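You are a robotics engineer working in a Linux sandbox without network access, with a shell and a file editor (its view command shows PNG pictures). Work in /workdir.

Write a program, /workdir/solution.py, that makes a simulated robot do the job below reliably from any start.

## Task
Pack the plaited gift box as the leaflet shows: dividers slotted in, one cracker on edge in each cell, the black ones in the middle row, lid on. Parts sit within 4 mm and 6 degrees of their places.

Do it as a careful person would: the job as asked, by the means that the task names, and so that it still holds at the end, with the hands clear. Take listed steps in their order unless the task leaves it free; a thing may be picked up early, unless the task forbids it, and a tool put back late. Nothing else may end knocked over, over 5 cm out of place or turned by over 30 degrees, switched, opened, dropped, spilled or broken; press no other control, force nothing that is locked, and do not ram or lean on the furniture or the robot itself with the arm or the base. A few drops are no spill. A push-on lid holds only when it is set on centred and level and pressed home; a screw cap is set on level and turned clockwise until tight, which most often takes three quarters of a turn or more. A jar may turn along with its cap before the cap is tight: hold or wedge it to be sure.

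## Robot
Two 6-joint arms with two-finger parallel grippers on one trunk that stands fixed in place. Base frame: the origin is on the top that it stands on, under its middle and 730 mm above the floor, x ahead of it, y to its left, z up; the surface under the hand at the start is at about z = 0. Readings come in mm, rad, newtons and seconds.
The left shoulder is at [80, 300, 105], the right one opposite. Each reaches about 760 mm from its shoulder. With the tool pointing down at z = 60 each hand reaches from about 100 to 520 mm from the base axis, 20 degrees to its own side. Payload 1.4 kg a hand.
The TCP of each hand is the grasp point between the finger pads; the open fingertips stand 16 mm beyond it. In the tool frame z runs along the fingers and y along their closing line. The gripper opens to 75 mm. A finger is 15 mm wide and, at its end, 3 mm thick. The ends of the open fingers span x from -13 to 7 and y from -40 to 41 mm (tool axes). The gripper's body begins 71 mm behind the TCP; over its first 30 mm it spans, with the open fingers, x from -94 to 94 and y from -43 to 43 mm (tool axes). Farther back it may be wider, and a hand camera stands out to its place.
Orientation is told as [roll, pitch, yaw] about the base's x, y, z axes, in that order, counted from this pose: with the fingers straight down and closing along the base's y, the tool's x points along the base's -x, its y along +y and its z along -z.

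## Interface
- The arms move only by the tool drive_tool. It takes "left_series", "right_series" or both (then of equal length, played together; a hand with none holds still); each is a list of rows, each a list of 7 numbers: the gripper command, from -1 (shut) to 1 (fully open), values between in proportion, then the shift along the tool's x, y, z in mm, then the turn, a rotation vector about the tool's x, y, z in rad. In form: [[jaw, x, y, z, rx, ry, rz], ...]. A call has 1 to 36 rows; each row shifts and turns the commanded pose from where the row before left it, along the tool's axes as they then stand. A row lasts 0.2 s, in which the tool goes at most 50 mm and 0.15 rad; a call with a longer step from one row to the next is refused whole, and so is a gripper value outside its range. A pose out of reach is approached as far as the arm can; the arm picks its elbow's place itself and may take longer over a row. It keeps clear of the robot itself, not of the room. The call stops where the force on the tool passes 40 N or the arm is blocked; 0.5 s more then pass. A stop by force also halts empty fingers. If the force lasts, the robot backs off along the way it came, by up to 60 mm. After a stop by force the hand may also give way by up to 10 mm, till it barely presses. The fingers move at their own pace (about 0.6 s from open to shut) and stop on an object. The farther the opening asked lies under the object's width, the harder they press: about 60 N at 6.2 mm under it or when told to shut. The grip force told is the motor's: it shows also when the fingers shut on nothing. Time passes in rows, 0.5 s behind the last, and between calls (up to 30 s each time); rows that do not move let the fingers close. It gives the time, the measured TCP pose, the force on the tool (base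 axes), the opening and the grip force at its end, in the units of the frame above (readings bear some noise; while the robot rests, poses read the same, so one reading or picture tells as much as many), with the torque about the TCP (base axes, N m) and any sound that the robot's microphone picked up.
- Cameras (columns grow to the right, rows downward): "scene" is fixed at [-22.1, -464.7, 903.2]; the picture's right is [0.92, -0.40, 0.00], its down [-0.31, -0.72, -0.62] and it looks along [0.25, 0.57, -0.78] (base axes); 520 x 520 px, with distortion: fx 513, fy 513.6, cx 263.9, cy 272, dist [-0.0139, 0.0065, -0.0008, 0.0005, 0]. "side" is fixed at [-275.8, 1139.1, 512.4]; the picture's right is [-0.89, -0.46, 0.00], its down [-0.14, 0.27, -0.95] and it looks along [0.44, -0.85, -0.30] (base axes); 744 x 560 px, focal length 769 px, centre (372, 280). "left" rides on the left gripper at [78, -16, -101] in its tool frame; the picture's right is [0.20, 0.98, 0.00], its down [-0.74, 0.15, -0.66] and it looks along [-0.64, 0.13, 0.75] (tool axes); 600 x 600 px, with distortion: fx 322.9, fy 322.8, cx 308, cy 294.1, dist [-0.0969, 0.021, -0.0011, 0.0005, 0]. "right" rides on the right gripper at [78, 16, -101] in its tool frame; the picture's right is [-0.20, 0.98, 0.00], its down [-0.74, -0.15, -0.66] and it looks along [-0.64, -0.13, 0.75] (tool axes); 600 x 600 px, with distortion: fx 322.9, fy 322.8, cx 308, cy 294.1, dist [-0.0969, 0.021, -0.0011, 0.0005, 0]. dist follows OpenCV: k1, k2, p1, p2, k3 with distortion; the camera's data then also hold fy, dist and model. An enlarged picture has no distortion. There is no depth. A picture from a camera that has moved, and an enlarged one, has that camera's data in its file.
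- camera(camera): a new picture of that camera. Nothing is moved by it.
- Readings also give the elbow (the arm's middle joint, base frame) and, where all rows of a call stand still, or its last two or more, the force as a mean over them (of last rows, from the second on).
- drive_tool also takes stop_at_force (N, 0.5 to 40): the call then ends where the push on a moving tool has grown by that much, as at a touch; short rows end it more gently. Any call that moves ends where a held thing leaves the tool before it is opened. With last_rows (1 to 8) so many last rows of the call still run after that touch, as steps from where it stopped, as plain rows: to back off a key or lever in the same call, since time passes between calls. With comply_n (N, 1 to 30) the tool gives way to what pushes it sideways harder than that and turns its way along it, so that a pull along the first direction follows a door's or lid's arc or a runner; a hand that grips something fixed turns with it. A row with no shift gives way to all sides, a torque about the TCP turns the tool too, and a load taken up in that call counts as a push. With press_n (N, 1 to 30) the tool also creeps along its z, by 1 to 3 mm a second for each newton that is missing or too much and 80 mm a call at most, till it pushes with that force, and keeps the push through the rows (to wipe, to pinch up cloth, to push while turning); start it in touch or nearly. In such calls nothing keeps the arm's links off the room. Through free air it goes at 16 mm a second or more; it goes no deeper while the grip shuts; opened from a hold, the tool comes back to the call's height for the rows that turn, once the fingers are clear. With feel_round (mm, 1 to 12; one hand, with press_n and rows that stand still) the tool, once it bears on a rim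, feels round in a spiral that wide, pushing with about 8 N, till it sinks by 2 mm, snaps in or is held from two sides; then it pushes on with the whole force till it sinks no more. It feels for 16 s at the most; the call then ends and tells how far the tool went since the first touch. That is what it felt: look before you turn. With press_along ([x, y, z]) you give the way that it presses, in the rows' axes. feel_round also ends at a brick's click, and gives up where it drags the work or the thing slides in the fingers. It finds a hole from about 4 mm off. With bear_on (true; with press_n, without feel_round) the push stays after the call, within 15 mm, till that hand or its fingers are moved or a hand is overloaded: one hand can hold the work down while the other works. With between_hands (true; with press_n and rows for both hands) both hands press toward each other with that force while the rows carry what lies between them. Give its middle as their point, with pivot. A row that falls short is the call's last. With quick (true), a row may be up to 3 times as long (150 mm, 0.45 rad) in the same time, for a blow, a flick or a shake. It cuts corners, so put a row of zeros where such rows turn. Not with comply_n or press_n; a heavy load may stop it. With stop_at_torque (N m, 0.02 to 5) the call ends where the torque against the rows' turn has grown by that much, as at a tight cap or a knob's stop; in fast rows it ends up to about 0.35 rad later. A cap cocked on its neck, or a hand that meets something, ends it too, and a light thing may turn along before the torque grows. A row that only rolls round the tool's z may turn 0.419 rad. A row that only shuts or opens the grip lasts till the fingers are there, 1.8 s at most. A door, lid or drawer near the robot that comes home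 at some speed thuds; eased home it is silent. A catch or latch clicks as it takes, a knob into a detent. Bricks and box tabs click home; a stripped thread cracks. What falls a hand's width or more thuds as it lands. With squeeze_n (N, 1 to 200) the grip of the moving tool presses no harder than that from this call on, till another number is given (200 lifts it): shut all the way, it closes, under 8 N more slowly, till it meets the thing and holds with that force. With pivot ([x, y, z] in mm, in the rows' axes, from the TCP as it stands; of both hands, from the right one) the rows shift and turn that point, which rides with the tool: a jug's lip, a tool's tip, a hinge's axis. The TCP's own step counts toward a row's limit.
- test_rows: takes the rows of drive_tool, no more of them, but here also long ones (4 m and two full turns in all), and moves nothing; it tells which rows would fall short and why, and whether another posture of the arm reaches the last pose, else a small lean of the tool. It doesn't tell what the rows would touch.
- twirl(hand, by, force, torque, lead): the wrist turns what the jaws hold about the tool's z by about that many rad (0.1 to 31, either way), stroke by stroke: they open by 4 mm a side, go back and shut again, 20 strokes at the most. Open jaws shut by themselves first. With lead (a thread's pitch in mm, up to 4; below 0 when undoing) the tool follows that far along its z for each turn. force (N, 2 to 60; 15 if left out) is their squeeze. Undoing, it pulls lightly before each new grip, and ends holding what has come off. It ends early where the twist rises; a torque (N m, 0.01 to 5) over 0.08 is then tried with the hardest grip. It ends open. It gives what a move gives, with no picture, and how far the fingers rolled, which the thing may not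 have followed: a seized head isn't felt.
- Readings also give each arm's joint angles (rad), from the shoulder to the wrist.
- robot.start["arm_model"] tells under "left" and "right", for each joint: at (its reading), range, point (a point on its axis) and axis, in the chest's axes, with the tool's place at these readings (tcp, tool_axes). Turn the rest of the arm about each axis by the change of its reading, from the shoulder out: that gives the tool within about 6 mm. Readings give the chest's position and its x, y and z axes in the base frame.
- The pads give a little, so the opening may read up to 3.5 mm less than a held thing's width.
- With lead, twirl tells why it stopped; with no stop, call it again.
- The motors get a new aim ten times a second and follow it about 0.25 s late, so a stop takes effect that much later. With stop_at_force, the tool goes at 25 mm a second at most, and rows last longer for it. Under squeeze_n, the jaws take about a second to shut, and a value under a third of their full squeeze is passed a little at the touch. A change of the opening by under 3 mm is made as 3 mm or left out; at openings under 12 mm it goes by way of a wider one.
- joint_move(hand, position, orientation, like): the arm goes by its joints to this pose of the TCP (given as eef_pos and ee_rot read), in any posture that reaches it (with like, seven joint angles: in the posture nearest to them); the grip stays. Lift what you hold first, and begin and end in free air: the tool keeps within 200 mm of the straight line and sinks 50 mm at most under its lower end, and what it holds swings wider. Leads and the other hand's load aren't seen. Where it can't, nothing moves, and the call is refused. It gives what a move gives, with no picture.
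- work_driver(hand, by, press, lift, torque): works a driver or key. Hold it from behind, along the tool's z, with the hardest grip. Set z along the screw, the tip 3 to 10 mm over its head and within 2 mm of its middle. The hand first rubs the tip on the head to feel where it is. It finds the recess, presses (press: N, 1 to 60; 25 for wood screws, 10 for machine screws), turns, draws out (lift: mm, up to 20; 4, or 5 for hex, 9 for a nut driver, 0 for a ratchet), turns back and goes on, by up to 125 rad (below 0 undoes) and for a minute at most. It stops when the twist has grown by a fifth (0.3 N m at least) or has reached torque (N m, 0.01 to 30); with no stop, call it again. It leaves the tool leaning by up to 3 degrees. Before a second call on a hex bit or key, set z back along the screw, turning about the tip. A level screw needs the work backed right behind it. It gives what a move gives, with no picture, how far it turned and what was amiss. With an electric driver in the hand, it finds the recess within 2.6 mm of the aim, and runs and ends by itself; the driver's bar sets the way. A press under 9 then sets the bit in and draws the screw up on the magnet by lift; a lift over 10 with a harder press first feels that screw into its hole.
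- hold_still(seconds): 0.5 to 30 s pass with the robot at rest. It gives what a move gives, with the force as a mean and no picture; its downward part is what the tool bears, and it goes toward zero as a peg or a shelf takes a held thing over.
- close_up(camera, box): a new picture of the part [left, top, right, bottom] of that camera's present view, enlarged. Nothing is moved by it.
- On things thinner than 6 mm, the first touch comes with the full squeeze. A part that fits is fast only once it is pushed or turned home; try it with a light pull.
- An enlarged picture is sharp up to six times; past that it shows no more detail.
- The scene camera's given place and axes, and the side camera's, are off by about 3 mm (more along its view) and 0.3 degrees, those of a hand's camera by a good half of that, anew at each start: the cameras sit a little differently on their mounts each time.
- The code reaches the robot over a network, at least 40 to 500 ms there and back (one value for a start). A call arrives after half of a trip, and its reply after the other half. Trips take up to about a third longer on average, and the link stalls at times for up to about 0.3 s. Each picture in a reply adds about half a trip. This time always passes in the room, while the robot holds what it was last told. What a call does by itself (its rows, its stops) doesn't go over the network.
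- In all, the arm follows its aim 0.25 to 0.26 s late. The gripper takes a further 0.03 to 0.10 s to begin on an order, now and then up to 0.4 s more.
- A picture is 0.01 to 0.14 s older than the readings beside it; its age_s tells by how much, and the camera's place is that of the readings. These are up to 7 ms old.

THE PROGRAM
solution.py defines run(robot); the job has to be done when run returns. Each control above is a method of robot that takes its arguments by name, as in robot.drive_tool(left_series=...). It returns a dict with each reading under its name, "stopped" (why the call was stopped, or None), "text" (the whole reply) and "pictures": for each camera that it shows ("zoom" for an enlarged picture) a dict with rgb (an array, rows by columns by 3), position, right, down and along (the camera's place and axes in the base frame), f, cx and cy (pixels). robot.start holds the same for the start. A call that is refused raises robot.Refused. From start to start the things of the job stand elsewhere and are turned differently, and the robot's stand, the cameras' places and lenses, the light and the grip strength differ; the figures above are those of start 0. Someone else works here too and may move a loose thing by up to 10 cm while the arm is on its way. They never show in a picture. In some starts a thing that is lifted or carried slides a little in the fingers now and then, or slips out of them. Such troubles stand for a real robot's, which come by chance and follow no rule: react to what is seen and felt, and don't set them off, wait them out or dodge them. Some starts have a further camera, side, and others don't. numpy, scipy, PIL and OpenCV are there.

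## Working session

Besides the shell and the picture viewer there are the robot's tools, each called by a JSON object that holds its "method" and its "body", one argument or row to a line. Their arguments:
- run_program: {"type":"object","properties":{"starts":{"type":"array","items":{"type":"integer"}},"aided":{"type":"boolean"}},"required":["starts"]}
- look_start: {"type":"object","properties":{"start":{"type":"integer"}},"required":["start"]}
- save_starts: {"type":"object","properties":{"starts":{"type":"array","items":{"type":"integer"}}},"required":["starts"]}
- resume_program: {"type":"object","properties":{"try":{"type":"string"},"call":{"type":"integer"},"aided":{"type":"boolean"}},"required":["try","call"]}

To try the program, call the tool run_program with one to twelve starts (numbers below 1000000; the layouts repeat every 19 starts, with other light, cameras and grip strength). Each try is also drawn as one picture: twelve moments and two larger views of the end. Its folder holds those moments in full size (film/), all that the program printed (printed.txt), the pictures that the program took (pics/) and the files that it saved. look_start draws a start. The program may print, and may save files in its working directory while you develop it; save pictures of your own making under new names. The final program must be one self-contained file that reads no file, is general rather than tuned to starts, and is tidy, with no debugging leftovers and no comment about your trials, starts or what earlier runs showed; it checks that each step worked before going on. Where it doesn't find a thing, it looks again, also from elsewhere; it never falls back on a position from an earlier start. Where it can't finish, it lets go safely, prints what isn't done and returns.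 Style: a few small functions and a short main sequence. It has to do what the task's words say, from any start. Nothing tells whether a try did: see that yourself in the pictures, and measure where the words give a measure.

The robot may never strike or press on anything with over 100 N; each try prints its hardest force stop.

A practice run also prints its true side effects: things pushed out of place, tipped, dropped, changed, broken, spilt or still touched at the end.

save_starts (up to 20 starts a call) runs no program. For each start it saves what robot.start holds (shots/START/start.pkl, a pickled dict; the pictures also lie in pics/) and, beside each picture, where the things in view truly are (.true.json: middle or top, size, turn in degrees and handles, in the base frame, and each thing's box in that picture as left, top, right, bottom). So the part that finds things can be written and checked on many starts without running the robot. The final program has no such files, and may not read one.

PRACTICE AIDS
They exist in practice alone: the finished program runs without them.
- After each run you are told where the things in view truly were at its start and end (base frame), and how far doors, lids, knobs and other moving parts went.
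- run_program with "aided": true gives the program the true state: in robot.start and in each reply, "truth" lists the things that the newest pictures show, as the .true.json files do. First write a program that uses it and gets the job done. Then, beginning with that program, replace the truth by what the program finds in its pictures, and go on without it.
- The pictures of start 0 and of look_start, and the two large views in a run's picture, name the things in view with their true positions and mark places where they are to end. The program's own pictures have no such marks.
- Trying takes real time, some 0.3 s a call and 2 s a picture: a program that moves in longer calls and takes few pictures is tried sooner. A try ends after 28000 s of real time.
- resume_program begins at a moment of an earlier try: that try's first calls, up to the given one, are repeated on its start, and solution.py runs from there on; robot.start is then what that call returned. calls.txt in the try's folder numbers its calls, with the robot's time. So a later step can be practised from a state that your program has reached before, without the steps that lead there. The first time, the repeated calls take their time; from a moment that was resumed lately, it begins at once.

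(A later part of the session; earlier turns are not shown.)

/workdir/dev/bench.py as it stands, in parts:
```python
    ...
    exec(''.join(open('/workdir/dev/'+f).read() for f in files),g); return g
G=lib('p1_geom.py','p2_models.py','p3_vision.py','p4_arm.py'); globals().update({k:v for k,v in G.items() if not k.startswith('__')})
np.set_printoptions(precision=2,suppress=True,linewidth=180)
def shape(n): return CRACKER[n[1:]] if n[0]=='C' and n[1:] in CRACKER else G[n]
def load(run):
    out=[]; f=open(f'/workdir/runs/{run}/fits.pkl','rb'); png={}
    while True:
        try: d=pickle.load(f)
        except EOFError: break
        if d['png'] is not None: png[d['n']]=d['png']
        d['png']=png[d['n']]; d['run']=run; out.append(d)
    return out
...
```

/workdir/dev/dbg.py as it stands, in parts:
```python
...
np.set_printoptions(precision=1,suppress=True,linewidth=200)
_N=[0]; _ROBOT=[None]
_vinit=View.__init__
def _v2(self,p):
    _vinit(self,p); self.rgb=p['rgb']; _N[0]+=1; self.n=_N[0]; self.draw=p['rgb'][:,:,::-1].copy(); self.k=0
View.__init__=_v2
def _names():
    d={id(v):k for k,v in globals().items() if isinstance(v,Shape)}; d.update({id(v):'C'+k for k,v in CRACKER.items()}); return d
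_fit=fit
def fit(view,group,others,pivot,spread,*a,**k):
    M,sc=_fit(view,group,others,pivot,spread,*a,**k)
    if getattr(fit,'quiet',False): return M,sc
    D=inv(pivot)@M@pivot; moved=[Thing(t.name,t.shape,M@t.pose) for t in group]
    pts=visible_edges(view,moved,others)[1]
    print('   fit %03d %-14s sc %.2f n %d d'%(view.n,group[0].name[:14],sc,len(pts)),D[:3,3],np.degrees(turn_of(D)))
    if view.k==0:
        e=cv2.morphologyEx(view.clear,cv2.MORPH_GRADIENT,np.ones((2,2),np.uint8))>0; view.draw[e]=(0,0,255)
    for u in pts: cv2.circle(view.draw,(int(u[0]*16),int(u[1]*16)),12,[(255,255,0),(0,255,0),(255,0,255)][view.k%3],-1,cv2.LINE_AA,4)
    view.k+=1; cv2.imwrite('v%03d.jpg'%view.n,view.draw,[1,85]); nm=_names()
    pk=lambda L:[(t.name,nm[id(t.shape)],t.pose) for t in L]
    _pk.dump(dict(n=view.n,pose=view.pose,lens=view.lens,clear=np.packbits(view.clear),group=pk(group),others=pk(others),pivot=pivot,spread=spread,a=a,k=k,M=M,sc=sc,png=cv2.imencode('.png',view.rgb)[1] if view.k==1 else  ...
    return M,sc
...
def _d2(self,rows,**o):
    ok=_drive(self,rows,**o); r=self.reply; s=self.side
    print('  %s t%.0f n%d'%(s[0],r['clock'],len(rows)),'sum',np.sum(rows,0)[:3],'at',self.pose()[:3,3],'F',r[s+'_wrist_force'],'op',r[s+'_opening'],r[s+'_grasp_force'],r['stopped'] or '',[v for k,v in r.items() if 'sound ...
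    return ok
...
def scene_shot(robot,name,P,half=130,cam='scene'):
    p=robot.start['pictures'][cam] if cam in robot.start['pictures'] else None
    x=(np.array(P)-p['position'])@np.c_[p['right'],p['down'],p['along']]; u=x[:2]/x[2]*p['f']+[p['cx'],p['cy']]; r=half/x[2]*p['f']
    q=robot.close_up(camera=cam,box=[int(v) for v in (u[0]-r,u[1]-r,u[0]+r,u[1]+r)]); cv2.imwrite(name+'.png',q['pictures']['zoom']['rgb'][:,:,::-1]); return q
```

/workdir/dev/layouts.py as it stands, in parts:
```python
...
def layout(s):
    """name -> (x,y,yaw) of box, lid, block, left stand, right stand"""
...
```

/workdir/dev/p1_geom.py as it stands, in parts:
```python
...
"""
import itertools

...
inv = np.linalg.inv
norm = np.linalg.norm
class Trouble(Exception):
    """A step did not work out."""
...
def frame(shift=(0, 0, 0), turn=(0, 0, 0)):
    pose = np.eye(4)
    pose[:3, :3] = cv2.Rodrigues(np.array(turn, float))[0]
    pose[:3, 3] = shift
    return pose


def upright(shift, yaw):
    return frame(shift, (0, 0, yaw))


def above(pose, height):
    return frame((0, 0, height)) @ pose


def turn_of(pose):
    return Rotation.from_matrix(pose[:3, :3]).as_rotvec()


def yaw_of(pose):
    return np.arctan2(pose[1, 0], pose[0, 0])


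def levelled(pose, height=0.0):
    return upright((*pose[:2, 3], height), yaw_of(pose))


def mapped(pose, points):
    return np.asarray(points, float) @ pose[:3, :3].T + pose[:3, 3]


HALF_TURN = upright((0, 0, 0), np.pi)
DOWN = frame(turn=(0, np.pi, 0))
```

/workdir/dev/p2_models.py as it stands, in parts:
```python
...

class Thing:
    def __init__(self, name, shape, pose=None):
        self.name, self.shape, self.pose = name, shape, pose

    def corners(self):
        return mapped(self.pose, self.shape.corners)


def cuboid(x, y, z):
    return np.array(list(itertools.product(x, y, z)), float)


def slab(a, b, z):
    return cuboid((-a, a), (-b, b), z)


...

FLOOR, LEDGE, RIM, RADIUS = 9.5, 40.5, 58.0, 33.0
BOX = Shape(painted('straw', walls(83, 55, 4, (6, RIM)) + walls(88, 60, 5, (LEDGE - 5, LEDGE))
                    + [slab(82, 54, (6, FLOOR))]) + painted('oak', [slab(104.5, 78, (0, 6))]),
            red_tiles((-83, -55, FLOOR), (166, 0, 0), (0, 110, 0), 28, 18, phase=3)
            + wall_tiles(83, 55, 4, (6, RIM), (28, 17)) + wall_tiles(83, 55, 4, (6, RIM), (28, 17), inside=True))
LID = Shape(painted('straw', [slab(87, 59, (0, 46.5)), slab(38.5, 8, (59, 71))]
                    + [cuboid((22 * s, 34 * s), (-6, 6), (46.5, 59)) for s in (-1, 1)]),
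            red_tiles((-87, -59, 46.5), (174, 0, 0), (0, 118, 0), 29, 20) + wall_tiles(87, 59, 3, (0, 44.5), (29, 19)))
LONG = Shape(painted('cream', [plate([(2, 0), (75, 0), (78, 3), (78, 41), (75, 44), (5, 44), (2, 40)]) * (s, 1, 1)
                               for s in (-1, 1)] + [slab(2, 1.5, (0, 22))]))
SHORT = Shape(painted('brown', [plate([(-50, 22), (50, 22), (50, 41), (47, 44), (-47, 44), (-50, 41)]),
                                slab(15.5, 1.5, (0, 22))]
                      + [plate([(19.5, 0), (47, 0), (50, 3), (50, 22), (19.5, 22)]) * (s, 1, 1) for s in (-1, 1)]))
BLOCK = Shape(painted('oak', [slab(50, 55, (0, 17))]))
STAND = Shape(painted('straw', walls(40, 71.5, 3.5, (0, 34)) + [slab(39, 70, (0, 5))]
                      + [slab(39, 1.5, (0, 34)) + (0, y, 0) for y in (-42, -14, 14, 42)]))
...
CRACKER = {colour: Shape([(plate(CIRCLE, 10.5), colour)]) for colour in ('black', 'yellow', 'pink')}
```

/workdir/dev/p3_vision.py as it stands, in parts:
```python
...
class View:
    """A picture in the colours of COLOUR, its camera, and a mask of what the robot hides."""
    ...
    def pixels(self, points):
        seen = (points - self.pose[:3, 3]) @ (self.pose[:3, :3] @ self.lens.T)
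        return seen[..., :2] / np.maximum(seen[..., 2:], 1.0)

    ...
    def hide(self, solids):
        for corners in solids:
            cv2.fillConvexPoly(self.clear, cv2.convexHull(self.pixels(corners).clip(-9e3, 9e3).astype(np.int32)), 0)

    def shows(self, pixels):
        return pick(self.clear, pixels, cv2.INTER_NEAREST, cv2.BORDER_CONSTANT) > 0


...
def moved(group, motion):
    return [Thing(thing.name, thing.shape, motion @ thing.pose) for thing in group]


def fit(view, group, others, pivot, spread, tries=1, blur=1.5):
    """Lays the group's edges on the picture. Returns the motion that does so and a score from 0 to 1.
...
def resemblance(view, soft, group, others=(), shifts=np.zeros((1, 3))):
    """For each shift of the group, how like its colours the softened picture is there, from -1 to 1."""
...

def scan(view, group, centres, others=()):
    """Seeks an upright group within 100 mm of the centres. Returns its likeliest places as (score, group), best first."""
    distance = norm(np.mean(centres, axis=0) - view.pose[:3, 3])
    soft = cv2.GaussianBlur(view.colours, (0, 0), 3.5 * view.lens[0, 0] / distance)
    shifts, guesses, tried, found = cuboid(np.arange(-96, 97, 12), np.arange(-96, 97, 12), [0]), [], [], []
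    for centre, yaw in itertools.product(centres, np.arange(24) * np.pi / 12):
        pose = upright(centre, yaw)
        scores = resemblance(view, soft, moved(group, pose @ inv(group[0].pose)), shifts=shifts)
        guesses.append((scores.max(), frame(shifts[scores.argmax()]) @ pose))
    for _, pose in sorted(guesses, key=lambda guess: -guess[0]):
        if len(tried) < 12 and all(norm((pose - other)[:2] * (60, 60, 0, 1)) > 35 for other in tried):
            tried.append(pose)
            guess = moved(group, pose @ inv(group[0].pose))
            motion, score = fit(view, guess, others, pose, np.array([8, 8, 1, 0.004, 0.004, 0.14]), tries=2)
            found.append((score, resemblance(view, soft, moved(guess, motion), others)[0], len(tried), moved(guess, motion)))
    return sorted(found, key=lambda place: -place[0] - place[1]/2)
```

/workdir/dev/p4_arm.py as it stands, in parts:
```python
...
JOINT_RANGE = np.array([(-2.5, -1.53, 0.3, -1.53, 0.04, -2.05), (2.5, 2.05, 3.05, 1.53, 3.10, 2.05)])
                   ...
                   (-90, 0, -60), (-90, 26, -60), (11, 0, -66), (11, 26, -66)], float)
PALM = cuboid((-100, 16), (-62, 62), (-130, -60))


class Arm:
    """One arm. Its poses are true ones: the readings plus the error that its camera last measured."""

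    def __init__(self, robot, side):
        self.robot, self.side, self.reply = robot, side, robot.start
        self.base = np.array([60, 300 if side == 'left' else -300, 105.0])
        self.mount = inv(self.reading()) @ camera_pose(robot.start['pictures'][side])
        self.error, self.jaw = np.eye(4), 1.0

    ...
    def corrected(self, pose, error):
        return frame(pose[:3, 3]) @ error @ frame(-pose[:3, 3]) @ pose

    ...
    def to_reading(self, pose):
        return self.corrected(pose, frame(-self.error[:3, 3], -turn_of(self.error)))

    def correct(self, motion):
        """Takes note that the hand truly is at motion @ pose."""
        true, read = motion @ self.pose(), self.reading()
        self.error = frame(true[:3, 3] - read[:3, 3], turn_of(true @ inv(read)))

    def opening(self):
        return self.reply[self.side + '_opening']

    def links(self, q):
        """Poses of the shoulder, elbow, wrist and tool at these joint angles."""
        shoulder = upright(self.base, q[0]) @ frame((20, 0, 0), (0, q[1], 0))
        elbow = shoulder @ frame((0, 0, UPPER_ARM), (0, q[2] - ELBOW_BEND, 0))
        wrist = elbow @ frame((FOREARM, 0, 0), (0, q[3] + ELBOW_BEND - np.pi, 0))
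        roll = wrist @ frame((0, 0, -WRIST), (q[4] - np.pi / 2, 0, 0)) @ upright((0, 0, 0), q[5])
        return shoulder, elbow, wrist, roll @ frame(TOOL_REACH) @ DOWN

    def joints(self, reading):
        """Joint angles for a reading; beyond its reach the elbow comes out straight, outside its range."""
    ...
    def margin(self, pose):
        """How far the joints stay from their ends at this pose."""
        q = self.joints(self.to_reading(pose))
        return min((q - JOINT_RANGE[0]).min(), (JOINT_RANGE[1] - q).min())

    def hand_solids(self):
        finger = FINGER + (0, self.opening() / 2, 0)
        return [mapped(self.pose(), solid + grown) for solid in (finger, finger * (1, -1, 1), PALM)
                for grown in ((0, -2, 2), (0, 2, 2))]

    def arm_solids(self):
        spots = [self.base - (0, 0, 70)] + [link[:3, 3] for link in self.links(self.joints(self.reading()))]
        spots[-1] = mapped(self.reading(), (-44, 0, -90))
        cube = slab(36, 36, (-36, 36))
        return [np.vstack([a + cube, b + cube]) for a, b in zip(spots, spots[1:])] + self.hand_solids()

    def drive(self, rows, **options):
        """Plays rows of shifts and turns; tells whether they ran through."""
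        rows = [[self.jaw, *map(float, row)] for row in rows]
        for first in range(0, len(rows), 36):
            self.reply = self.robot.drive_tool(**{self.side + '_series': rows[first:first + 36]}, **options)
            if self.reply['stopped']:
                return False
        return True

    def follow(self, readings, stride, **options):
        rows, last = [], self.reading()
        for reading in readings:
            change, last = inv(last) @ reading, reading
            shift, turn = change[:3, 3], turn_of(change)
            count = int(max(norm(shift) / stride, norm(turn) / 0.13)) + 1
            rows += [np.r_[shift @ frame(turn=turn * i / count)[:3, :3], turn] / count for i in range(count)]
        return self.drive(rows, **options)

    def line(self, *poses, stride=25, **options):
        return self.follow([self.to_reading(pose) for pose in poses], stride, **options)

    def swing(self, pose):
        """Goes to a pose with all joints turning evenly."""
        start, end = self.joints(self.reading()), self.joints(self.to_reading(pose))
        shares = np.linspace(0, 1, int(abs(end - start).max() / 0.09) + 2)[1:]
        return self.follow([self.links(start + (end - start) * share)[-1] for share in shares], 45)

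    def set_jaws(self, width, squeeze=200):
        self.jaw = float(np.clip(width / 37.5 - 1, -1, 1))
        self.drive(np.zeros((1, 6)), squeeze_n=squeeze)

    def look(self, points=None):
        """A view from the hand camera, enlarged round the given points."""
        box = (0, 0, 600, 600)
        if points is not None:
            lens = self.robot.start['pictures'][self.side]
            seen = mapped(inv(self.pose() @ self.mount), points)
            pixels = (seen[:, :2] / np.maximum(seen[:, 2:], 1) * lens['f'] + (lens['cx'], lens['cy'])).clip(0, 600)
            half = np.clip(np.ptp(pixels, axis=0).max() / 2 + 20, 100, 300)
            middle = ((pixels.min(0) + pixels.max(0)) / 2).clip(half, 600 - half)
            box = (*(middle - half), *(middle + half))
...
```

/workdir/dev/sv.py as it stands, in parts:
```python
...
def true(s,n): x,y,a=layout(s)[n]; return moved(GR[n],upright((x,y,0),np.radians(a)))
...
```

```bash
cd /workdir/dev; python3 - <<'E'
s=open('p3_vision.py').read()
i=s.index('def scan(')
s=s[:i]+'''def scan(view, group, centres, others=()):
    """Seeks an upright group within 100 mm of the centres. Returns its likeliest places as (score, group)."""
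    distance = norm(np.mean(centres, axis=0) - view.pose[:3, 3])
    soft = cv2.GaussianBlur(view.colours, (0, 0), 3.5 * view.lens[0, 0] / distance)
    shifts, guesses, tried, found = cuboid(np.arange(-96, 97, 12), np.arange(-96, 97, 12), [0]), [], [], []
    for centre, yaw in itertools.product(centres, np.arange(24) * np.pi / 12):
        pose = upright(centre, yaw)
        scores = resemblance(view, soft, moved(group, pose @ inv(group[0].pose)), shifts=shifts)
        guesses.append((scores.max(), frame(shifts[scores.argmax()]) @ pose))
    for _, pose in sorted(guesses, key=lambda guess: -guess[0]):
        if len(tried) < 16 and all(norm((pose - other)[:2] * (60, 60, 0, 1)) > 35 for other in tried):
            tried.append(pose)
            guess = moved(group, pose @ inv(group[0].pose))
            motion, score = fit(view, guess, others, pose, np.array([8, 8, 1, 0.004, 0.004, 0.14]), tries=2)
            guess = moved(guess, levelled(motion @ pose) @ inv(pose))
            found.append((score + resemblance(view, soft, guess, others)[0] / 4, guess))
    return found


'''
open('p3_vision.py','w').write(s)

s=open('p2_models.py').read()
s=s.replace('''class Thing:
    def __init__(self, name, shape, pose=None):
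        self.name, self.shape, self.pose = name, shape, pose
''','''class Thing:
    """A thing at its present pose. Its holder is what it stands in, or the thing itself."""

    def __init__(self, name, shape, pose):
        self.name, self.shape, self.pose, self.holder = name, shape, pose, self
''')
s+='''
# What is sought on the table: how many of it, and the ways in which it may be filled.
SOUGHT = {
    'block': (1, [[('block', BLOCK, 0, 0), ('short', SHORT, -38, 5), ('long', LONG, 0, 5), ('long', LONG, 38, 5)]]),
    'stand': (2, [[('stand', STAND, 0, 0)] + [(colour, CRACKER[colour], y, 5 + RADIUS) for colour, y in zip(CRACKER, places)]
                  for places in ((-56, 0, 56), (0, 56, -56), (-56, 56, 0))]),
    'box': (1, [[('box', BOX, 0, 0)]]),
    'lid': (1, [[('lid', LID, 0, 0)]])}

# The leaflet's steps: a part's name and its place in the box, whose y points away from the robot.
STEPS = ([('long', frame((0, y, FLOOR))) for y in (17.5, -17.5)] + [('short', upright((0, 0, FLOOR), np.pi / 2))]
         + [(colour, frame((x, y, FLOOR + RADIUS))) for colour, y in (('black', 0), ('yellow', 35), ('pink', -35))
            for x in (-40.25, 40.25)] + [('lid', frame((0, 0, LEDGE)))])

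# How a part is held: where the fingertips go (x, z), their greatest tilt, its width, the squeeze in N, the
# opening beyond its width to let go, and the height over its place at which it begins to enter.
Handling = collections.namedtuple('Handling', 'tips tilt width squeeze slack entry')
HANDLING = {'long': Handling((-8, 27), 0.5, 3, 200, 10, 49), 'short': Handling((0, 33), 0.35, 3, 200, 10, 49),
            'lid': Handling((-5, 55), 0.6, 16, 200, 14, 18),
            **{colour: Handling((0, 16), 0.6, 23, 5, 4, 49) for colour in CRACKER}}


'''
s=s.replace("FLOOR, LEDGE, RIM, RADIUS = 9.5, 40.5, 58.0, 33.0","FLOOR, LEDGE, RIM, RADIUS = 9.5, 40.5, 58.0, 33.5")
open('p2_models.py','w').write(s)
s=open('p1_geom.py').read()
s=s.replace("import itertools","import collections\nimport itertools")
s=s.replace('''HALF_TURN =''','''def gap(pose, other, points):
    """How far these points of a thing at pose lie from those at the other pose, at most."""
    return norm(mapped(pose, points) - mapped(other, points), axis=1).max()


HALF_TURN =''')
open('p1_geom.py','w').write(s)

s=open('p4_arm.py').read()
s=s.replace('''PALM = cuboid((-100, 16), (-62, 62), (-130, -60))
''','''PALM = cuboid((-100, 16), (-62, 62), (-130, -60))
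HAND_POINTS = np.vstack([cuboid((-95, 12), (-45, 0, 45), (-65, -110)), cuboid((45, 90), [0], [-105]), [(0, 0, 0)]])
FINGERTIPS = cuboid((-14, 4), (-20, 20), [16])
POSTS = np.array([(60, 300), (60, -300), (0, 0)])
TRAVEL_HEIGHT = 95
''')
s=s.replace('''        """How far the joints stay from their ends at this pose."""
        q = self.joints(self.to_reading(pose))
        return min((q - JOINT_RANGE[0]).min(), (JOINT_RANGE[1] - q).min())
''','''        """How far the joints stay from their ends at this pose, and the hand from the shoulders and the mast."""
        q = self.joints(self.to_reading(pose))
        distance = norm(mapped(pose, HAND_POINTS)[:, None, :2] - POSTS, axis=2).min()
        return min((q - JOINT_RANGE[0]).min(), (JOINT_RANGE[1] - q).min(), (distance - 50) / 150)

    def aloft(self, pose, load):
        """The pose with its load at travel height, leant outward as far as the wrist needs for that."""
        x, y = pose[:2, 3] - self.base[:2]
        poses = [self.corrected(pose, frame(turn=np.array([y, -x, 0]) * lean / np.hypot(x, y))) for lean in np.arange(0, 0.8, 0.05)]
        poses = [above(leant, max(0, TRAVEL_HEIGHT - mapped(leant, load)[:, 2].min())) for leant in poses]
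        return max(poses, key=lambda high: min(self.margin(high), 0.06))
''')
i=s.index('    def drive(')
s=s[:i]+'''    def drive(self, rows, **options):
        """Plays rows of shifts and turns; tells whether they ran through."""
        rows = [[self.jaw, *map(float, row)] for row in rows]
        for first in range(0, len(rows), 36):
            self.reply = self.robot.drive_tool(**{self.side + '_series': rows[first:first + 36]}, **options)
            if self.reply['stopped']:
                return False
        return True

    def follow(self, readings, stride, **options):
        rows, last = [], self.reading()
        for reading in readings:
            change, last = inv(last) @ reading, reading
            shift, turn = change[:3, 3], turn_of(change)
            count = int(max(norm(shift) / stride, norm(turn) / 0.13)) + 1
            rows += [np.r_[shift @ frame(turn=turn * i / count)[:3, :3], turn] / count for i in range(count)]
        return self.drive(rows, **options)

    def line(self, pose, stride=12, **options):
        return self.follow([self.to_reading(pose)], stride, **options)

    def settle(self, pose):
        """Goes straight to a pose in free air, and on while the soft joints leave the hand off it."""
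        for _ in range(3):
            if not self.line(pose) or gap(self.pose(), pose, PALM + (0, 0, 90)) < 1.0:
                return

    def arc(self, *postures):
        """Readings along the way through these postures, with all joints turning evenly."""
        return [self.links(start + (end - start) * share)[-1] for start, end in zip(postures, postures[1:])
                for share in np.linspace(0, 1, int(abs(end - start).max() / 0.09) + 2)[1:]]

    def travel(self, pose, load=FINGERTIPS):
        """Goes up, over all things and down to a pose."""
        ends = [self.to_reading(self.aloft(end, load)) for end in (self.pose(), pose)]
        way = self.arc(*map(self.joints, ends))
        if self.parked:
            lifted = np.r_[self.joints(ends[1])[0], FOLDED]
            way = self.arc(self.joints(ends[0]), np.r_[self.joints(ends[0])[0], FOLDED], lifted, self.joints(ends[1]))
        self.parked = False
        return self.follow([ends[0], *way, self.to_reading(pose)], 40)

    def park(self, swivel=1.4, posture=FOLDED):
        """Folds the arm and turns it outward."""
        high = self.to_reading(self.aloft(self.pose(), FINGERTIPS))
        start, swivel = self.joints(high), swivel * np.sign(self.base[1])
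        self.follow([high, *self.arc(start, np.r_[start[0], FOLDED], np.r_[swivel, FOLDED], np.r_[swivel, posture])], 45)
        self.parked = True

'''+s[s.index('    def set_jaws('):]
s=s.replace("TRAVEL_HEIGHT = 95\n","TRAVEL_HEIGHT = 95\nFOLDED, STRETCHED = (-0.4, 2.0, 0.4, np.pi / 2, 0), (0.7, 1.0, 0.3, np.pi / 2, 0)\n")
s=s.replace("self.error, self.jaw = np.eye(4), 1.0","self.error, self.jaw, self.parked = np.eye(4), 1.0, False")
open('p4_arm.py','w').write(s+'\n\n')
E
cat > p5_plan.py <<'E'
# ---------------------------------------------------------------- the job

def hover(pose, part, height):
    """The part's pose straight over this one, with its foot at that height."""
    return above(pose, height - mapped(pose, part.shape.corners)[:, 2].min())


def plan(arms, part, goal):
    """The arm, the hand's pose on the part and the part's way round in its place that leave the most room."""
    handling, choices = HANDLING[part.name], []
    for arm, side, way, tilt in itertools.product(arms, (np.eye(4), HALF_TURN), (np.eye(4), HALF_TURN),
                                                  np.arange(-0.1, handling.tilt + 0.01, 0.05)):
        grip = side @ frame((handling.tips[0], 0, handling.tips[1]), (0, -tilt, 0)) @ DOWN @ frame((5, 0, -16))
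        poses = (part.pose, above(part.pose, 55), goal @ way, hover(goal @ way, part, 82))
        room = min(arm.margin(pose @ grip) for pose in poses)
        choices.append((10 * min(room, 0.13) + room / 2 - abs(tilt - 0.2) - 0.1 * arm.parked, room, arm, grip, goal @ way, tilt))
    return max(choices, key=lambda choice: choice[0])[1:]


E
sed -i "s/G=lib('p1_geom.py','p2_models.py','p3_vision.py','p4_arm.py')/G=lib('p1_geom.py','p2_models.py','p3_vision.py','p4_arm.py','p5_plan.py')/" bench.py
cat > t9.py <<'E'
from sv import *
st=pickle.load(open('/workdir/shots/0/start.pkl','rb'))
class R: start=st
arms=[Arm(R,s) for s in('left','right')]
for s in range(19):
    T=[t for n in layout(s) for t in true(s,n)]; box=T[0].pose; o=[]
    for t in T: t.name={id(LONG):'long',id(SHORT):'short'}.get(id(t.shape),t.name)
    for name,place in STEPS:
        g=box@place; part=max([t for t in T if t.name==name],key=lambda t:t.pose[1,3]); T.remove(part)
        room,arm,grip,g,tilt=plan(arms,part,g); load=np.vstack([FINGERTIPS,mapped(inv(grip),part.shape.corners)])
        a,b=[arm.aloft(p@grip,load) for p in(above(part.pose,55),hover(g,part,82))]; way=arm.arc(arm.joints(a),arm.joints(b)); low=min(mapped(p,load)[:,2].min() for p in way); far=max(mapped(p,np.vstack([load,HAND_POINTS]))[:,0].max() for p in way)
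        o.append('%s%s%3d/%2d/%2d/%3d'%(name[0],arm.side[0].upper(),room*100,round(tilt*100),min(low,99),far))
    print('%2d'%s,*o)
E
python3 t9.py
```

```text
 0 lL 19/20/89/503 lL  9/20/94/531 sL 23/20/94/469 bL  9/ 5/95/335 bR 16/20/95/335 yL 18/20/95/369 yL 18/20/94/370 pL 23/20/95/326 pR 19/20/95/299 lR 11/35/94/505
 1 lL 20/20/94/471 lL 13/30/95/505 sL 16/20/91/444 bL 21/20/95/335 bR 24/20/95/336 yL 16/20/94/370 yR 21/20/95/380 pL 25/20/95/348 pR 19/20/95/300 lL 44/60/94/510
 2 lL 16/45/94/515 lL 21/35/95/479 sR 16/35/95/460 bL 14/20/94/337 bR 21/20/94/372 yL 14/25/94/377 yR 22/20/94/411 pL 19/20/94/395 pR 16/20/95/337 lR 12/30/94/504
 3 lL 13/35/94/498 lL  0/50/94/530 sL 16/35/84/472 bR 23/20/95/334 bR 18/20/94/351 yR 15/20/94/370 yR 22/20/94/394 pL 19/20/94/316 pR 11/20/95/306 lR 12/25/89/532
 4 lL 16/20/95/520 lL 26/20/94/486 sL 25/20/92/471 bL  9/10/95/335 bR 19/20/94/366 yL 18/20/95/370 yR 17/20/95/431 pL 23/20/94/314 pR 16/20/94/323 lR 13/40/94/521
 5 lL 15/25/94/500 lL  6/50/94/534 sL 16/35/85/471 bL 14/20/94/335 bR 17/20/94/340 yR 15/20/94/370 yR 20/20/94/381 pL 19/20/94/322 pR  9/15/95/300 lR 13/20/91/518
 6 lR 25/20/94/524 lR 22/20/95/555 sR 33/20/94/497 bR 14/20/95/358 bR 21/20/95/336 yR 15/20/95/391 yR 19/20/94/374 pR 11/20/95/363 pR 20/20/95/300 lR 15/30/94/520
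 7 lL 20/25/94/515 lL 19/20/94/483 sL 16/35/88/459 bL 14/20/94/335 bR 24/20/94/378 yL 14/25/94/370 yR 22/20/94/411 pL 19/20/94/344 pR 24/20/95/350 lR  6/20/92/538
 8 lL 13/20/94/484 lL  6/50/95/521 sL 16/20/91/457 bL 16/20/95/359 bR 24/20/95/340 yL 16/20/94/372 yR 21/20/95/385 pL 18/20/94/400 pR 25/20/95/300 lR 14/25/94/490
 9 lL 15/35/94/515 lL 18/20/94/481 sL 16/35/86/463 bR 23/20/95/334 bR 24/20/94/374 yR 19/20/94/370 yR 22/20/94/409 pL 19/20/94/307 pR 19/20/95/343 lR 11/20/94/507
10 lL 16/30/95/524 lL 19/20/95/488 sL 16/20/92/476 bR 19/30/94/334 bR 24/20/95/336 yR 22/45/95/370 yR 21/20/95/378 pL 25/20/95/326 pR 13/10/94/300 lR 14/20/94/505
11 lL 16/20/94/492 lL  4/20/95/521 sL 16/20/91/461 bR 16/20/94/335 bR 24/20/95/358 yL 16/20/94/370 yR 21/20/95/410 pL 25/20/95/311 pR 25/20/95/310 lR 14/40/94/516
12 lL 19/40/95/525 lL 13/25/94/482 sL 16/35/86/477 bL 14/20/94/335 bR 19/20/94/367 yL 14/25/94/378 yR 22/20/94/401 pL 19/20/94/395 pR 11/15/95/339 lR 14/20/94/512
13 lL 16/25/94/471 lL 16/45/94/507 sR 17/35/95/447 bL 14/20/94/335 bR 22/20/94/354 yL 14/25/94/371 yR 22/20/94/398 pL 19/20/94/380 pR 16/20/95/309 lR 13/20/94/503
14 lL 14/25/94/530 lL 22/20/94/497 sL 25/20/92/482 bL 10/10/95/335 bR 20/20/94/336 yL 18/20/95/370 yR 17/20/95/372 pL 23/20/94/327 pR 15/20/94/300 lR  7/20/94/516
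15 lR 20/20/94/507 lR 14/30/95/535 sR 25/20/94/473 bR 14/20/95/341 bR 21/20/95/335 yR 15/20/94/382 yR 20/20/94/370 pR 11/20/95/406 pR 20/20/95/300 lR  5/20/94/511
16 lL 30/20/94/426 lL 24/20/93/458 sL 19/20/93/399 bR 26/45/95/288 bR 17/20/94/341 yL 18/20/94/321 yR 21/20/94/388 pL 21/20/95/331 pR 10/15/95/307 lR 16/20/94/472
17 lL 16/20/95/486 lL  5/20/94/515 sL 21/20/91/457 bL 10/20/95/335 bR 22/20/94/335 yL 18/20/95/370 yR 17/20/95/370 pL 22/20/94/342 pR 25/20/94/300 lR 15/25/94/490
18 lL 26/20/93/443 lL 18/20/94/472 sL 19/20/91/410 bL 18/20/94/285 bR 23/20/94/316 yL 23/20/95/331 yR 24/20/95/368 pL 29/20/95/355 pR 18/20/95/268 lR 16/20/94/472
```

```bash
cd /workdir/dev; python3 - <<'E'
s=open('p2_models.py').read()
i=s.index('# How a part is held')
s=s[:i]+'''# How a part is handled: where the fingertips go (x, z), their greatest tilt, its width, the squeeze in N, the
# opening beyond its width to let go, and the heights over its place at which it is clear and begins to enter.
Handling = collections.namedtuple('Handling', 'tips tilt width squeeze slack clear entry')
HANDLING = {'long': Handling((-8, 27), 0.5, 3, 200, 10, 58, 49), 'short': Handling((0, 33), 0.35, 3, 200, 10, 58, 49),
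            'lid': Handling((-5, 55), 0.6, 16, 200, 14, 40, 18),
            **{colour: Handling((0, 16), 0.6, 23, 5, 4, 70, 47) for colour in CRACKER}}


'''
open('p2_models.py','w').write(s)
s=open('p4_arm.py').read()
i=s.index('    def travel('); j=s.index('    def park(')
s=s[:i]+'''    def travel(self, pose, load=FINGERTIPS):
        """Goes up and, clear of all things, to a place over this pose."""
        high = self.to_reading(self.aloft(self.pose(), load))
        start, end = self.joints(high), self.joints(self.to_reading(self.aloft(pose, load)))
        stops = [np.r_[start[0], FOLDED], np.r_[end[0], FOLDED]] if self.parked else []
        self.parked = False
        return self.follow([high, *self.arc(start, *stops, end)], 40)

'''+s[j:]
open('p4_arm.py','w').write(s)
E
cat > p5_plan.py <<'E'
# ---------------------------------------------------------------- the job

ROUGH, FINE = np.array([8, 8, 8, 0.04, 0.04, 0.04]), np.array([3, 3, 3, 0.015, 0.015, 0.015])
IN_HOLDER = np.array([2.5, 0.7, 0.2, 0.01, 0.002, 0.005])
SIDEWAYS, SLIDING = np.array([0.2, 1.5, 0.2, 0.01, 0.002, 0.01]), np.array([3, 0.2, 3, 0.002, 0.05, 0.002])
LEAST_SCORE = {'box': 0.2, 'lid': 0.3, 'block': 0.3, 'stand': 0.2}


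def corners(group):
    return np.vstack([thing.corners() for thing in group])


def plan(arms, part, goal):
    """The arm, the hand's pose on the part and the part's way round in its place that leave the most room."""
    handling, choices = HANDLING[part.name], []
    for arm, side, way, tilt in itertools.product(arms, (np.eye(4), HALF_TURN), (np.eye(4), HALF_TURN),
                                                  np.arange(-0.1, handling.tilt + 0.01, 0.05)):
        grip = side @ frame((handling.tips[0], 0, handling.tips[1]), (0, -tilt, 0)) @ DOWN @ frame((5, 0, -16))
        poses = (part.pose, above(part.pose, 33), goal @ way, above(goal @ way, handling.clear))
        room = min(arm.margin(pose @ grip) for pose in poses)
        choices.append((10 * min(room, 0.15) + room / 2 - abs(tilt - 0.2) - 0.1 * arm.parked, room, arm, grip, goal @ way))
    _, room, *choice = max(choices, key=lambda choice: choice[0])
    if room < -0.03:
        raise Trouble('it is out of reach')
    return choice


def lookout(arm, box):
    """A pose on the arm's own side of the box from which its camera sees the box between the open fingers."""
    poses = [upright(box.pose[:3, 3], turn - np.sign(arm.base[1]) * np.pi / 2) @ frame((-240, 0, height), (0, -0.7, 0)) @ DOWN
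             for turn in (0, -0.3, 0.3, -0.6, 0.6) for height in (170, 140)]
    return max(poses, key=lambda pose: min(arm.margin(pose), 0.1))


def whole_view(robot, arms, camera):
    """A fixed camera's view, put together from its four enlarged quarters."""
    rows, columns = (size // 2 for size in robot.start['pictures'][camera]['rgb'].shape[:2])
    quarters = [[robot.close_up(camera=camera, box=[x, y, x + columns, y + rows])['pictures']['zoom']
                 for x in (0, columns)] for y in (0, rows)]
    view = View({**quarters[0][0], 'rgb': np.vstack([np.hstack([part['rgb'] for part in row]) for row in quarters])})
    view.hide([solid for arm in arms for solid in arm.arm_solids()])
    return view


def outlooks(robot, arms):
    """Views of the table, one after the other, from ever other places."""
    for arm in arms:
        arm.park(2.4, STRETCHED)
    yield whole_view(robot, arms, 'scene')
    if 'side' in robot.start['pictures']:
        yield whole_view(robot, arms, 'side')
    for arm in arms:
        for turn in (-np.pi / 2, np.pi / 2):
            arm.travel(upright((300, arm.base[1], 210), turn) @ frame(turn=(0, -0.4, 0)) @ DOWN)
            yield arm.look()
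        arm.park()


E
cat > p6_job.py <<'E'
class Packer:
    """Knows where the things are and moves them."""

    def __init__(self, robot):
        self.robot, self.arms = robot, [Arm(robot, 'left'), Arm(robot, 'right')]
        self.things, self.box, self.packed = [], None, []

    def family(self, holder):
        return [thing for thing in self.things if thing.holder is holder]

    def rest(self, group):
        return [thing for thing in self.things if thing not in group]

    def missing(self):
        return [name for name, (count, _) in SOUGHT.items() for _ in range(count - sum(t.name == name for t in self.things))]

    def survey(self):
        """Finds the block, the stands, the box and the lid."""
        for view in outlooks(self.robot, self.arms):
            centres = [centre for centre in cuboid((210, 410), range(-700, 701, 200), [0])
                       if view.shows(view.pixels(centre + slab(60, 60, [0]))).any()]
            for name in dict.fromkeys(self.missing()):
                view.hide([corners(self.family(thing)) for thing in self.things if thing.holder is thing])
                groups = [[Thing(*part[:2], frame((0, *part[2:]))) for part in parts] for parts in SOUGHT[name][1]]
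                for score, group in sorted((place for group in groups for place in scan(view, group, centres)), key=lambda place: -place[0]):
                    if score > 0.32 and name in self.missing() and all(norm((group[0].pose - t.pose)[:2, 3]) > 70 for t in self.things):
                        for thing in group:
                            thing.holder = group[0]
                        self.things += group
            if not self.missing():
                self.box = next(thing for thing in self.things if thing.name == 'box')
                return
        raise Trouble('not found: ' + ', '.join(self.missing()))

    def seek(self, holder):
        """Finds a holder that is no longer where it was."""
        group = self.family(holder)
        for view in outlooks(self.robot, self.arms):
            score, found = max(scan(view, group, holder.pose[:3, 3] + slab(70, 70, [0]), self.rest(group)), key=lambda place: place[0])
            if score > 0.32:
                for thing, there in zip(group, found):
                    thing.pose = there.pose
                return
        raise Trouble(f'the {holder.name} is not to be found')

    def sight(self, arm, holder, spread=FINE, also=()):
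        """Looks at a holder and its parts, and learns from that where the hand truly is."""
        group = self.family(holder)
        view = arm.look(None if spread is ROUGH and not also else corners([*group, *also]))
        view.hide([solid for other in self.arms if other is not arm for solid in other.hand_solids()])
        motion, score = fit(view, group, self.rest(group), frame(view.pose[:3, 3]), spread, tries=5 if spread is ROUGH else 2)
        if score < LEAST_SCORE[holder.name]:
            raise Lost(holder)
        arm.correct(inv(motion))
        view.pose = inv(motion) @ view.pose
        return view

    def match(self, view, part, pivot, spread):
        """The part's pose that fits the view best, and the score of that."""
        motion, score = fit(view, [part], self.rest([part]), pivot, spread, blur=3 if part.name in CRACKER else 1.5)
        return motion @ part.pose, score

    def pick(self, arm, part, grip):
        """Homes in on a part, grips it and draws it out. Returns its pose in the hand."""
        handling = HANDLING[part.name]
        for other in self.arms:
            if other is not arm and not other.parked:
                other.park()
        arm.set_jaws(handling.width + 20)
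        arm.travel(part.pose @ grip)
        self.sight(arm, part.holder, ROUGH)
        for height in (28, 28, 28, 4, 0):
            if height == 28 and gap(arm.pose(), above(part.pose @ grip, height), FINGERTIPS) < 3:
                continue
            arm.settle(above(part.pose @ grip, height))
            view = self.sight(arm, part.holder)
            if height == 28 and part.holder is not part:
                part.pose, _ = self.match(view, part, part.pose, IN_HOLDER)
        arm.set_jaws(0, handling.squeeze)
        if not arm.holds(handling.width):
            raise Trouble('the fingers shut on nothing')
        part.holder = None
        part.pose, _ = self.match(arm.look(part.corners()), part, part.pose, SIDEWAYS)
        hold = inv(arm.pose()) @ part.pose
        arm.line(above(arm.pose(), 35), stride=8)
        return hold

    def watch(self, eye, arm, part, hold, spread=FINE):
        """Looks at the box and the part in the hand. Returns the part's pose in the hand."""
        if not arm.holds(HANDLING[part.name].width):
            raise Trouble('it has slipped out of the fingers')
        part.pose = arm.pose() @ hold
        view = self.sight(eye, self.box, spread, [part] if eye is not arm else [])
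        part.pose = arm.pose() @ hold
        if eye is not arm:
            motion, _ = fit(view, [part], self.rest([part]), arm.pose(), spread, tries=5 if spread is ROUGH else 2)
            arm.correct(motion)
            part.pose = arm.pose() @ hold
            return hold
        pose, score = self.match(view, part, part.pose @ frame(inv(hold)[:3, 3]), SLIDING)
        return hold

    def place(self, arm, part, hold, goal):
        """Carries a part over its place, lines it up and lowers it home."""
        handling, points = HANDLING[part.name], part.shape.corners
        arm.travel(goal @ inv(hold), np.vstack([FINGERTIPS, mapped(hold, points)]))
        eye = arm
        if part.name == 'lid':
            eye = next(other for other in self.arms if other is not arm)
            eye.set_jaws(75)
            eye.travel(lookout(eye, self.box))
        hold = self.watch(eye, arm, part, hold, ROUGH)
        for _ in range(3):
            arm.settle(above(goal, handling.clear) @ inv(hold))
            hold = self.watch(eye, arm, part, hold)
            for _ in range(4):
                arm.settle(above(goal, handling.entry + 3) @ inv(hold))
                hold = self.watch(eye, arm, part, hold)
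                if gap(part.pose, above(goal, part.pose[2, 3] - goal[2, 3]), points) < 1.2:
                    break
            for height in (handling.entry - 12, 8, -1):
                free = arm.line(above(goal, height) @ inv(hold), stride=4, stop_at_force=7)
                hold = self.watch(eye, arm, part, hold)
                note('ERR', height, free, perr(part.pose, goal))
                if not free or part.pose[2, 3] - goal[2, 3] > height + 5:
                    break
            if gap(part.pose, goal, points) < 4:
                break
        else:
            raise Trouble('it does not go home')
        arm.set_jaws(handling.width + handling.slack)
        arm.line(above(arm.pose(), 30), stride=6)
        part.pose, part.holder = goal, self.box
        pose, score = self.match(self.sight(eye, self.box), part, goal, np.array([2, 2, 2, 0.03, 0.01, 0.02]))
        note('AFTER', perr(pose, goal))

    def pack(self, name, place):
        goal = self.box.pose @ place
        part = min((thing for thing in self.things if thing.name == name and thing not in self.packed),
                   key=lambda thing: norm(thing.pose[:2, 3] - goal[:2, 3]))
        for _ in range(3):
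            arm, grip, way = plan(self.arms, part, goal)
            note('==', name, arm.side, grip[:3, 2], part.pose[:3, 3])
            try:
                hold = self.pick(arm, part, grip)
            except Lost as lost:
                self.seek(lost.args[0])
                continue
            self.place(arm, part, hold, way)
            self.packed.append(part)
            return
        raise Trouble('it could not be taken')


class Lost(Trouble):
    pass


def run(robot):
    packer = Packer(robot)
    try:
        packer.survey()
        note([(t.name, t.pose[:2, 3], round(np.degrees(yaw_of(t.pose)))) for t in packer.things])
        for name, place in STEPS:
            packer.pack(name, place)
    except Trouble as trouble:
        print('Not done:', name, repr(trouble))
    for arm in packer.arms:
        arm.park(2.4, STRETCHED)
    scene_shot(robot, 'end', packer.box.pose[:3, 3] + (0, 0, 40))
E
python3 - <<'E'
s=open('/workdir/dev/p4_arm.py').read()
s=s.replace('''    def links(self, q):''','''    def holds(self, width):
        return -4 < self.opening() - width < 5 and self.opening() > 0.8

    def links(self, q):''')
s=s.replace('''        high = self.to_reading(self.aloft(self.pose(), FINGERTIPS))
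        start, swivel''','''        high = self.reading() if self.parked else self.to_reading(self.aloft(self.pose(), FINGERTIPS))
        start, swivel''')
open('/workdir/dev/p4_arm.py','w').write(s)
s=open('/workdir/dev/dbg.py').read()
s=s.replace("_N=[0]; _ROBOT=[None]","""_N=[0]; _ROBOT=[None]
def note(*a):
    with open('log.txt','a') as f: print(*a,file=f)
def perr(a,b):
    D=inv(b)@a; return np.r_[D[:3,3],np.degrees(turn_of(D))]
_scan=scan
def scan(view,group,*a,**k):
    fit.quiet=True; r=_scan(view,group,*a,**k); fit.quiet=False
    note('  scan',view.n,group[0].name,[(round(s,2),*g[0].pose[:2,3].round().tolist(),round(np.degrees(yaw_of(g[0].pose)))) for s,g in sorted([(float(s),g) for s,g in r],key=lambda p:-p[0])[:3]]); cv2.imwrite('v%03d.jpg'%view.n,view.draw,[1,85]); return r""")
s=s.replace("    print('   fit","    note('   fit").replace("    print('  %s t","    note('  %s t").replace("r['stopped'] or ''","(r['stopped'] or '')[:110]")
open('/workdir/dev/dbg.py','w').write(s)
E
cat > build.sh <<'E'
#!/bin/bash
cd /workdir/dev
if [ "$1" = clean ]; then cat p1_geom.py p2_models.py p3_vision.py p4_arm.py p5_plan.py p6_job.py | grep -v '^ *note(\|^ *scene_shot(' > ../solution.py
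else cat p1_geom.py p2_models.py p3_vision.py p4_arm.py p5_plan.py dbg.py p6_job.py > ../solution.py; fi
python3 -m py_compile ../solution.py; wc -l ../solution.py
E
chmod +x build.sh; ./build.sh
```

```text
808 ../solution.py
```

{"method": "run_program", "body": {
  "starts": [0,2,6,16]
}}

```text
start 0: the program ran to its end; ended at 177 s after 106 calls; force stops 0; side effects: gf long1 is still touched; picture: runs/009_start0/film.png
truly, at the start (base frame, mm): plaited lid middle [433.0, -148.0, 36.0], turned -78.0 degrees; long cream divider middle [449.0, 294.0, 27.0], turned -95.0 degrees; long cream divider middle [487.0, 290.0, 27.0], turned -95.0 degrees; short brown divider middle [411.0, 297.0, 27.0], turned -95.0 degrees; black fried cracker middle [149.0, 237.0, 38.0], turned -73.0 degrees; yellow fried cracker middle [202.0, 254.0, 38.0], turned -73.0 degrees; pink fried cracker middle [255.0, 271.0, 38.0], turned -73.0 degrees; pink fried cracker middle [134.0, -159.0, 38.0], turned -60.0 degrees; black fried cracker middle [183.0, -131.0, 38.0], turned -60.0 degrees; yellow fried cracker middle [231.0, -102.0, 38.0], turned -60.0 degrees; slotted block middle [449.0, 294.0, 9.0], turned -95.0 degrees; orange crank wheel middle [308.0, 445.0, 23.0], turned -90.0 degrees; cooling stand middle [202.0, 254.0, 17.0], turned -73.0 degrees; clear lid middle [445.0, 490.0, 13.0], turned -90.0 degrees; brass bush middle [235.0, 470.0, 5.0], turned -90.0 degrees; plaited gift box middle [290.0, 70.0, 32.0], turned -90.0 degrees
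truly, at the end (base frame, mm): plaited lid middle [433.0, -148.0, 36.0], turned -78.0 degrees; long cream divider middle [309.0, 69.0, 32.0], turned 90.0 degrees; long cream divider middle [-442.0, 753.0, 203.0], turned -41.0 degrees; short brown divider middle [407.0, 298.0, 27.0], turned -96.0 degrees; black fried cracker middle [149.0, 237.0, 38.0], turned -73.0 degrees; yellow fried cracker middle [202.0, 254.0, 38.0], turned -73.0 degrees; pink fried cracker middle [255.0, 271.0, 38.0], turned -73.0 degrees; pink fried cracker middle [134.0, -159.0, 38.0], turned -60.0 degrees; black fried cracker middle [183.0, -131.0, 38.0], turned -60.0 degrees; yellow fried cracker middle [231.0, -102.0, 38.0], turned -60.0 degrees
Not done: long Trouble('it does not go home')

start 2: the program ran to its end; ended at 134 s after 70 calls; force stops 0; side effects: gf long0 is still touched; picture: runs/009_start2/film.png
truly, at the start (base frame, mm): plaited lid middle [457.0, -212.0, 36.0], turned -92.0 degrees; long cream divider middle [461.0, 15.0, 27.0], turned -84.0 degrees; long cream divider middle [499.0, 19.0, 27.0], turned -84.0 degrees; short brown divider middle [423.0, 11.0, 27.0], turned -84.0 degrees; black fried cracker middle [239.0, 162.0, 38.0], turned -104.0 degrees; yellow fried cracker middle [293.0, 148.0, 38.0], turned -104.0 degrees; pink fried cracker middle [348.0, 135.0, 38.0], turned -104.0 degrees; pink fried cracker middle [225.0, -293.0, 38.0], turned -71.0 degrees; black fried cracker middle [278.0, -276.0, 38.0], turned -71.0 degrees; yellow fried cracker middle [332.0, -258.0, 38.0], turned -71.0 degrees; clear lid middle [445.0, 340.0, 13.0], turned -90.0 degrees; orange crank wheel middle [308.0, 295.0, 23.0], turned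 -90.0 degrees; white gear middle [320.0, 390.0, 6.0], turned -90.0 degrees; cooling stand middle [278.0, -276.0, 17.0], turned -71.0 degrees; brass bush middle [235.0, 320.0, 5.0], turned -90.0 degrees; cooling stand middle [293.0, 148.0, 17.0], turned -104.0 degrees
truly, at the end (base frame, mm): plaited lid middle [457.0, -212.0, 36.0], turned -92.0 degrees; long cream divider middle [-414.0, 749.0, 161.0], turned 138.0 degrees; long cream divider middle [499.0, 19.0, 27.0], turned -84.0 degrees; short brown divider middle [423.0, 11.0, 27.0], turned -84.0 degrees; black fried cracker middle [239.0, 162.0, 38.0], turned -104.0 degrees; yellow fried cracker middle [293.0, 148.0, 38.0], turned -104.0 degrees; pink fried cracker middle [348.0, 135.0, 38.0], turned -104.0 degrees; pink fried cracker middle [225.0, -293.0, 38.0], turned -71.0 degrees; black fried cracker middle [278.0, -276.0, 38.0], turned -71.0 degrees; yellow fried cracker middle [332.0, -258.0, 38.0], turned -71.0 degrees
Not done: long Trouble('it does not go home')

start 6: the program ran to its end; ended at 509 s after 416 calls; force stops 0; side effects: gf lid is still touched; picture: runs/009_start6/film.png
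truly, at the start (base frame, mm): plaited lid middle [431.0, -603.0, 36.0], turned -64.0 degrees; long cream divider middle [453.0, -160.0, 27.0], turned -121.0 degrees; long cream divider middle [486.0, -179.0, 27.0], turned -121.0 degrees; short brown divider middle [421.0, -140.0, 27.0], turned -121.0 degrees; black fried cracker middle [166.0, -141.0, 38.0], turned -97.0 degrees; yellow fried cracker middle [222.0, -148.0, 38.0], turned -97.0 degrees; pink fried cracker middle [277.0, -155.0, 38.0], turned -97.0 degrees; pink fried cracker middle [165.0, -576.0, 38.0], turned -121.0 degrees; black fried cracker middle [213.0, -605.0, 38.0], turned -121.0 degrees; yellow fried cracker middle [261.0, -633.0, 38.0], turned -121.0 degrees; blue gear bridge middle [405.0, 311.0, 19.0], turned -90.0 degrees; spinner base middle [295.0, 311.0, 77.0], turned -90.0 degrees; green axle cap middle [480.0, 240.0, 9.0], turned -90.0 degrees; plaited gift box middle [290.0, -380.0, 32.0], turned -90.0 degrees; small yellow gear middle [485.0, 170.0, 12.0], turned -90.0 degrees; slotted block middle [453.0, -160.0, 9.0], turned -121.0 degrees
truly, at the end (base frame, mm): plaited lid middle [-434.0, -743.0, 147.0], turned -136.0 degrees; long cream divider middle [308.0, -380.0, 32.0], turned 90.0 degrees; long cream divider middle [274.0, -382.0, 32.0], turned 90.0 degrees; short brown divider middle [291.0, -381.0, 32.0], turned -175.0 degrees; black fried cracker middle [289.0, -343.0, 44.0], turned 91.0 degrees; yellow fried cracker middle [325.0, -342.0, 43.0], turned 95.0 degrees; pink fried cracker middle [258.0, -348.0, 44.0], turned 86.0 degrees; pink fried cracker middle [258.0, -422.0, 45.0], turned -90.0 degrees; black fried cracker middle [289.0, -425.0, 43.0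], turned -90.0 degrees; yellow fried cracker middle [326.0, -419.0, 44.0], turned -89.0 degrees
Not done: lid Trouble('it does not go home')

start 16: the program ran to its end; ended at 141 s after 77 calls; force stops 0; side effects: gf long0 is still touched; picture: runs/009_start16/film.png
truly, at the start (base frame, mm): plaited lid middle [420.0, -230.0, 36.0], turned -90.0 degrees; long cream divider middle [385.0, 186.0, 27.0], turned -93.0 degrees; long cream divider middle [423.0, 184.0, 27.0], turned -93.0 degrees; short brown divider middle [347.0, 188.0, 27.0], turned -93.0 degrees; black fried cracker middle [172.0, 220.0, 38.0], turned -112.0 degrees; yellow fried cracker middle [224.0, 199.0, 38.0], turned -112.0 degrees; pink fried cracker middle [276.0, 178.0, 38.0], turned -112.0 degrees; pink fried cracker middle [206.0, -266.0, 38.0], turned -70.0 degrees; black fried cracker middle [258.0, -247.0, 38.0], turned -70.0 degrees; yellow fried cracker middle [311.0, -227.0, 38.0], turned -70.0 degrees; clear lid middle [395.0, 390.0, 13.0], turned -90.0 degrees; slotted block middle [385.0, 186.0, 9.0], turned -93.0 degrees; cooling stand middle [258.0, -247.0, 17.0], turned -70.0 degrees; orange crank wheel middle [258.0, 345.0, 23.0], turned -90.0 degrees; white gear middle [270.0, 440.0, 6.0], turned -90.0 degrees; cooling stand middle [224.0, 199.0, 17.0], turned -112.0 degrees
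truly, at the end (base frame, mm): plaited lid middle [420.0, -230.0, 36.0], turned -90.0 degrees; long cream divider middle [-430.0, 742.0, 173.0], turned 136.0 degrees; long cream divider middle [421.0, 185.0, 27.0], turned -92.0 degrees; short brown divider middle [345.0, 188.0, 27.0], turned -92.0 degrees; black fried cracker middle [172.0, 220.0, 38.0], turned -112.0 degrees; yellow fried cracker middle [224.0, 199.0, 38.0], turned -112.0 degrees; pink fried cracker middle [276.0, 178.0, 38.0], turned -112.0 degrees; pink fried cracker middle [206.0, -266.0, 38.0], turned -70.0 degrees; black fried cracker middle [258.0, -247.0, 38.0], turned -70.0 degrees; yellow fried cracker middle [311.0, -227.0, 38.0], turned -70.0 degrees
Not done: long Trouble('it does not go home')
```

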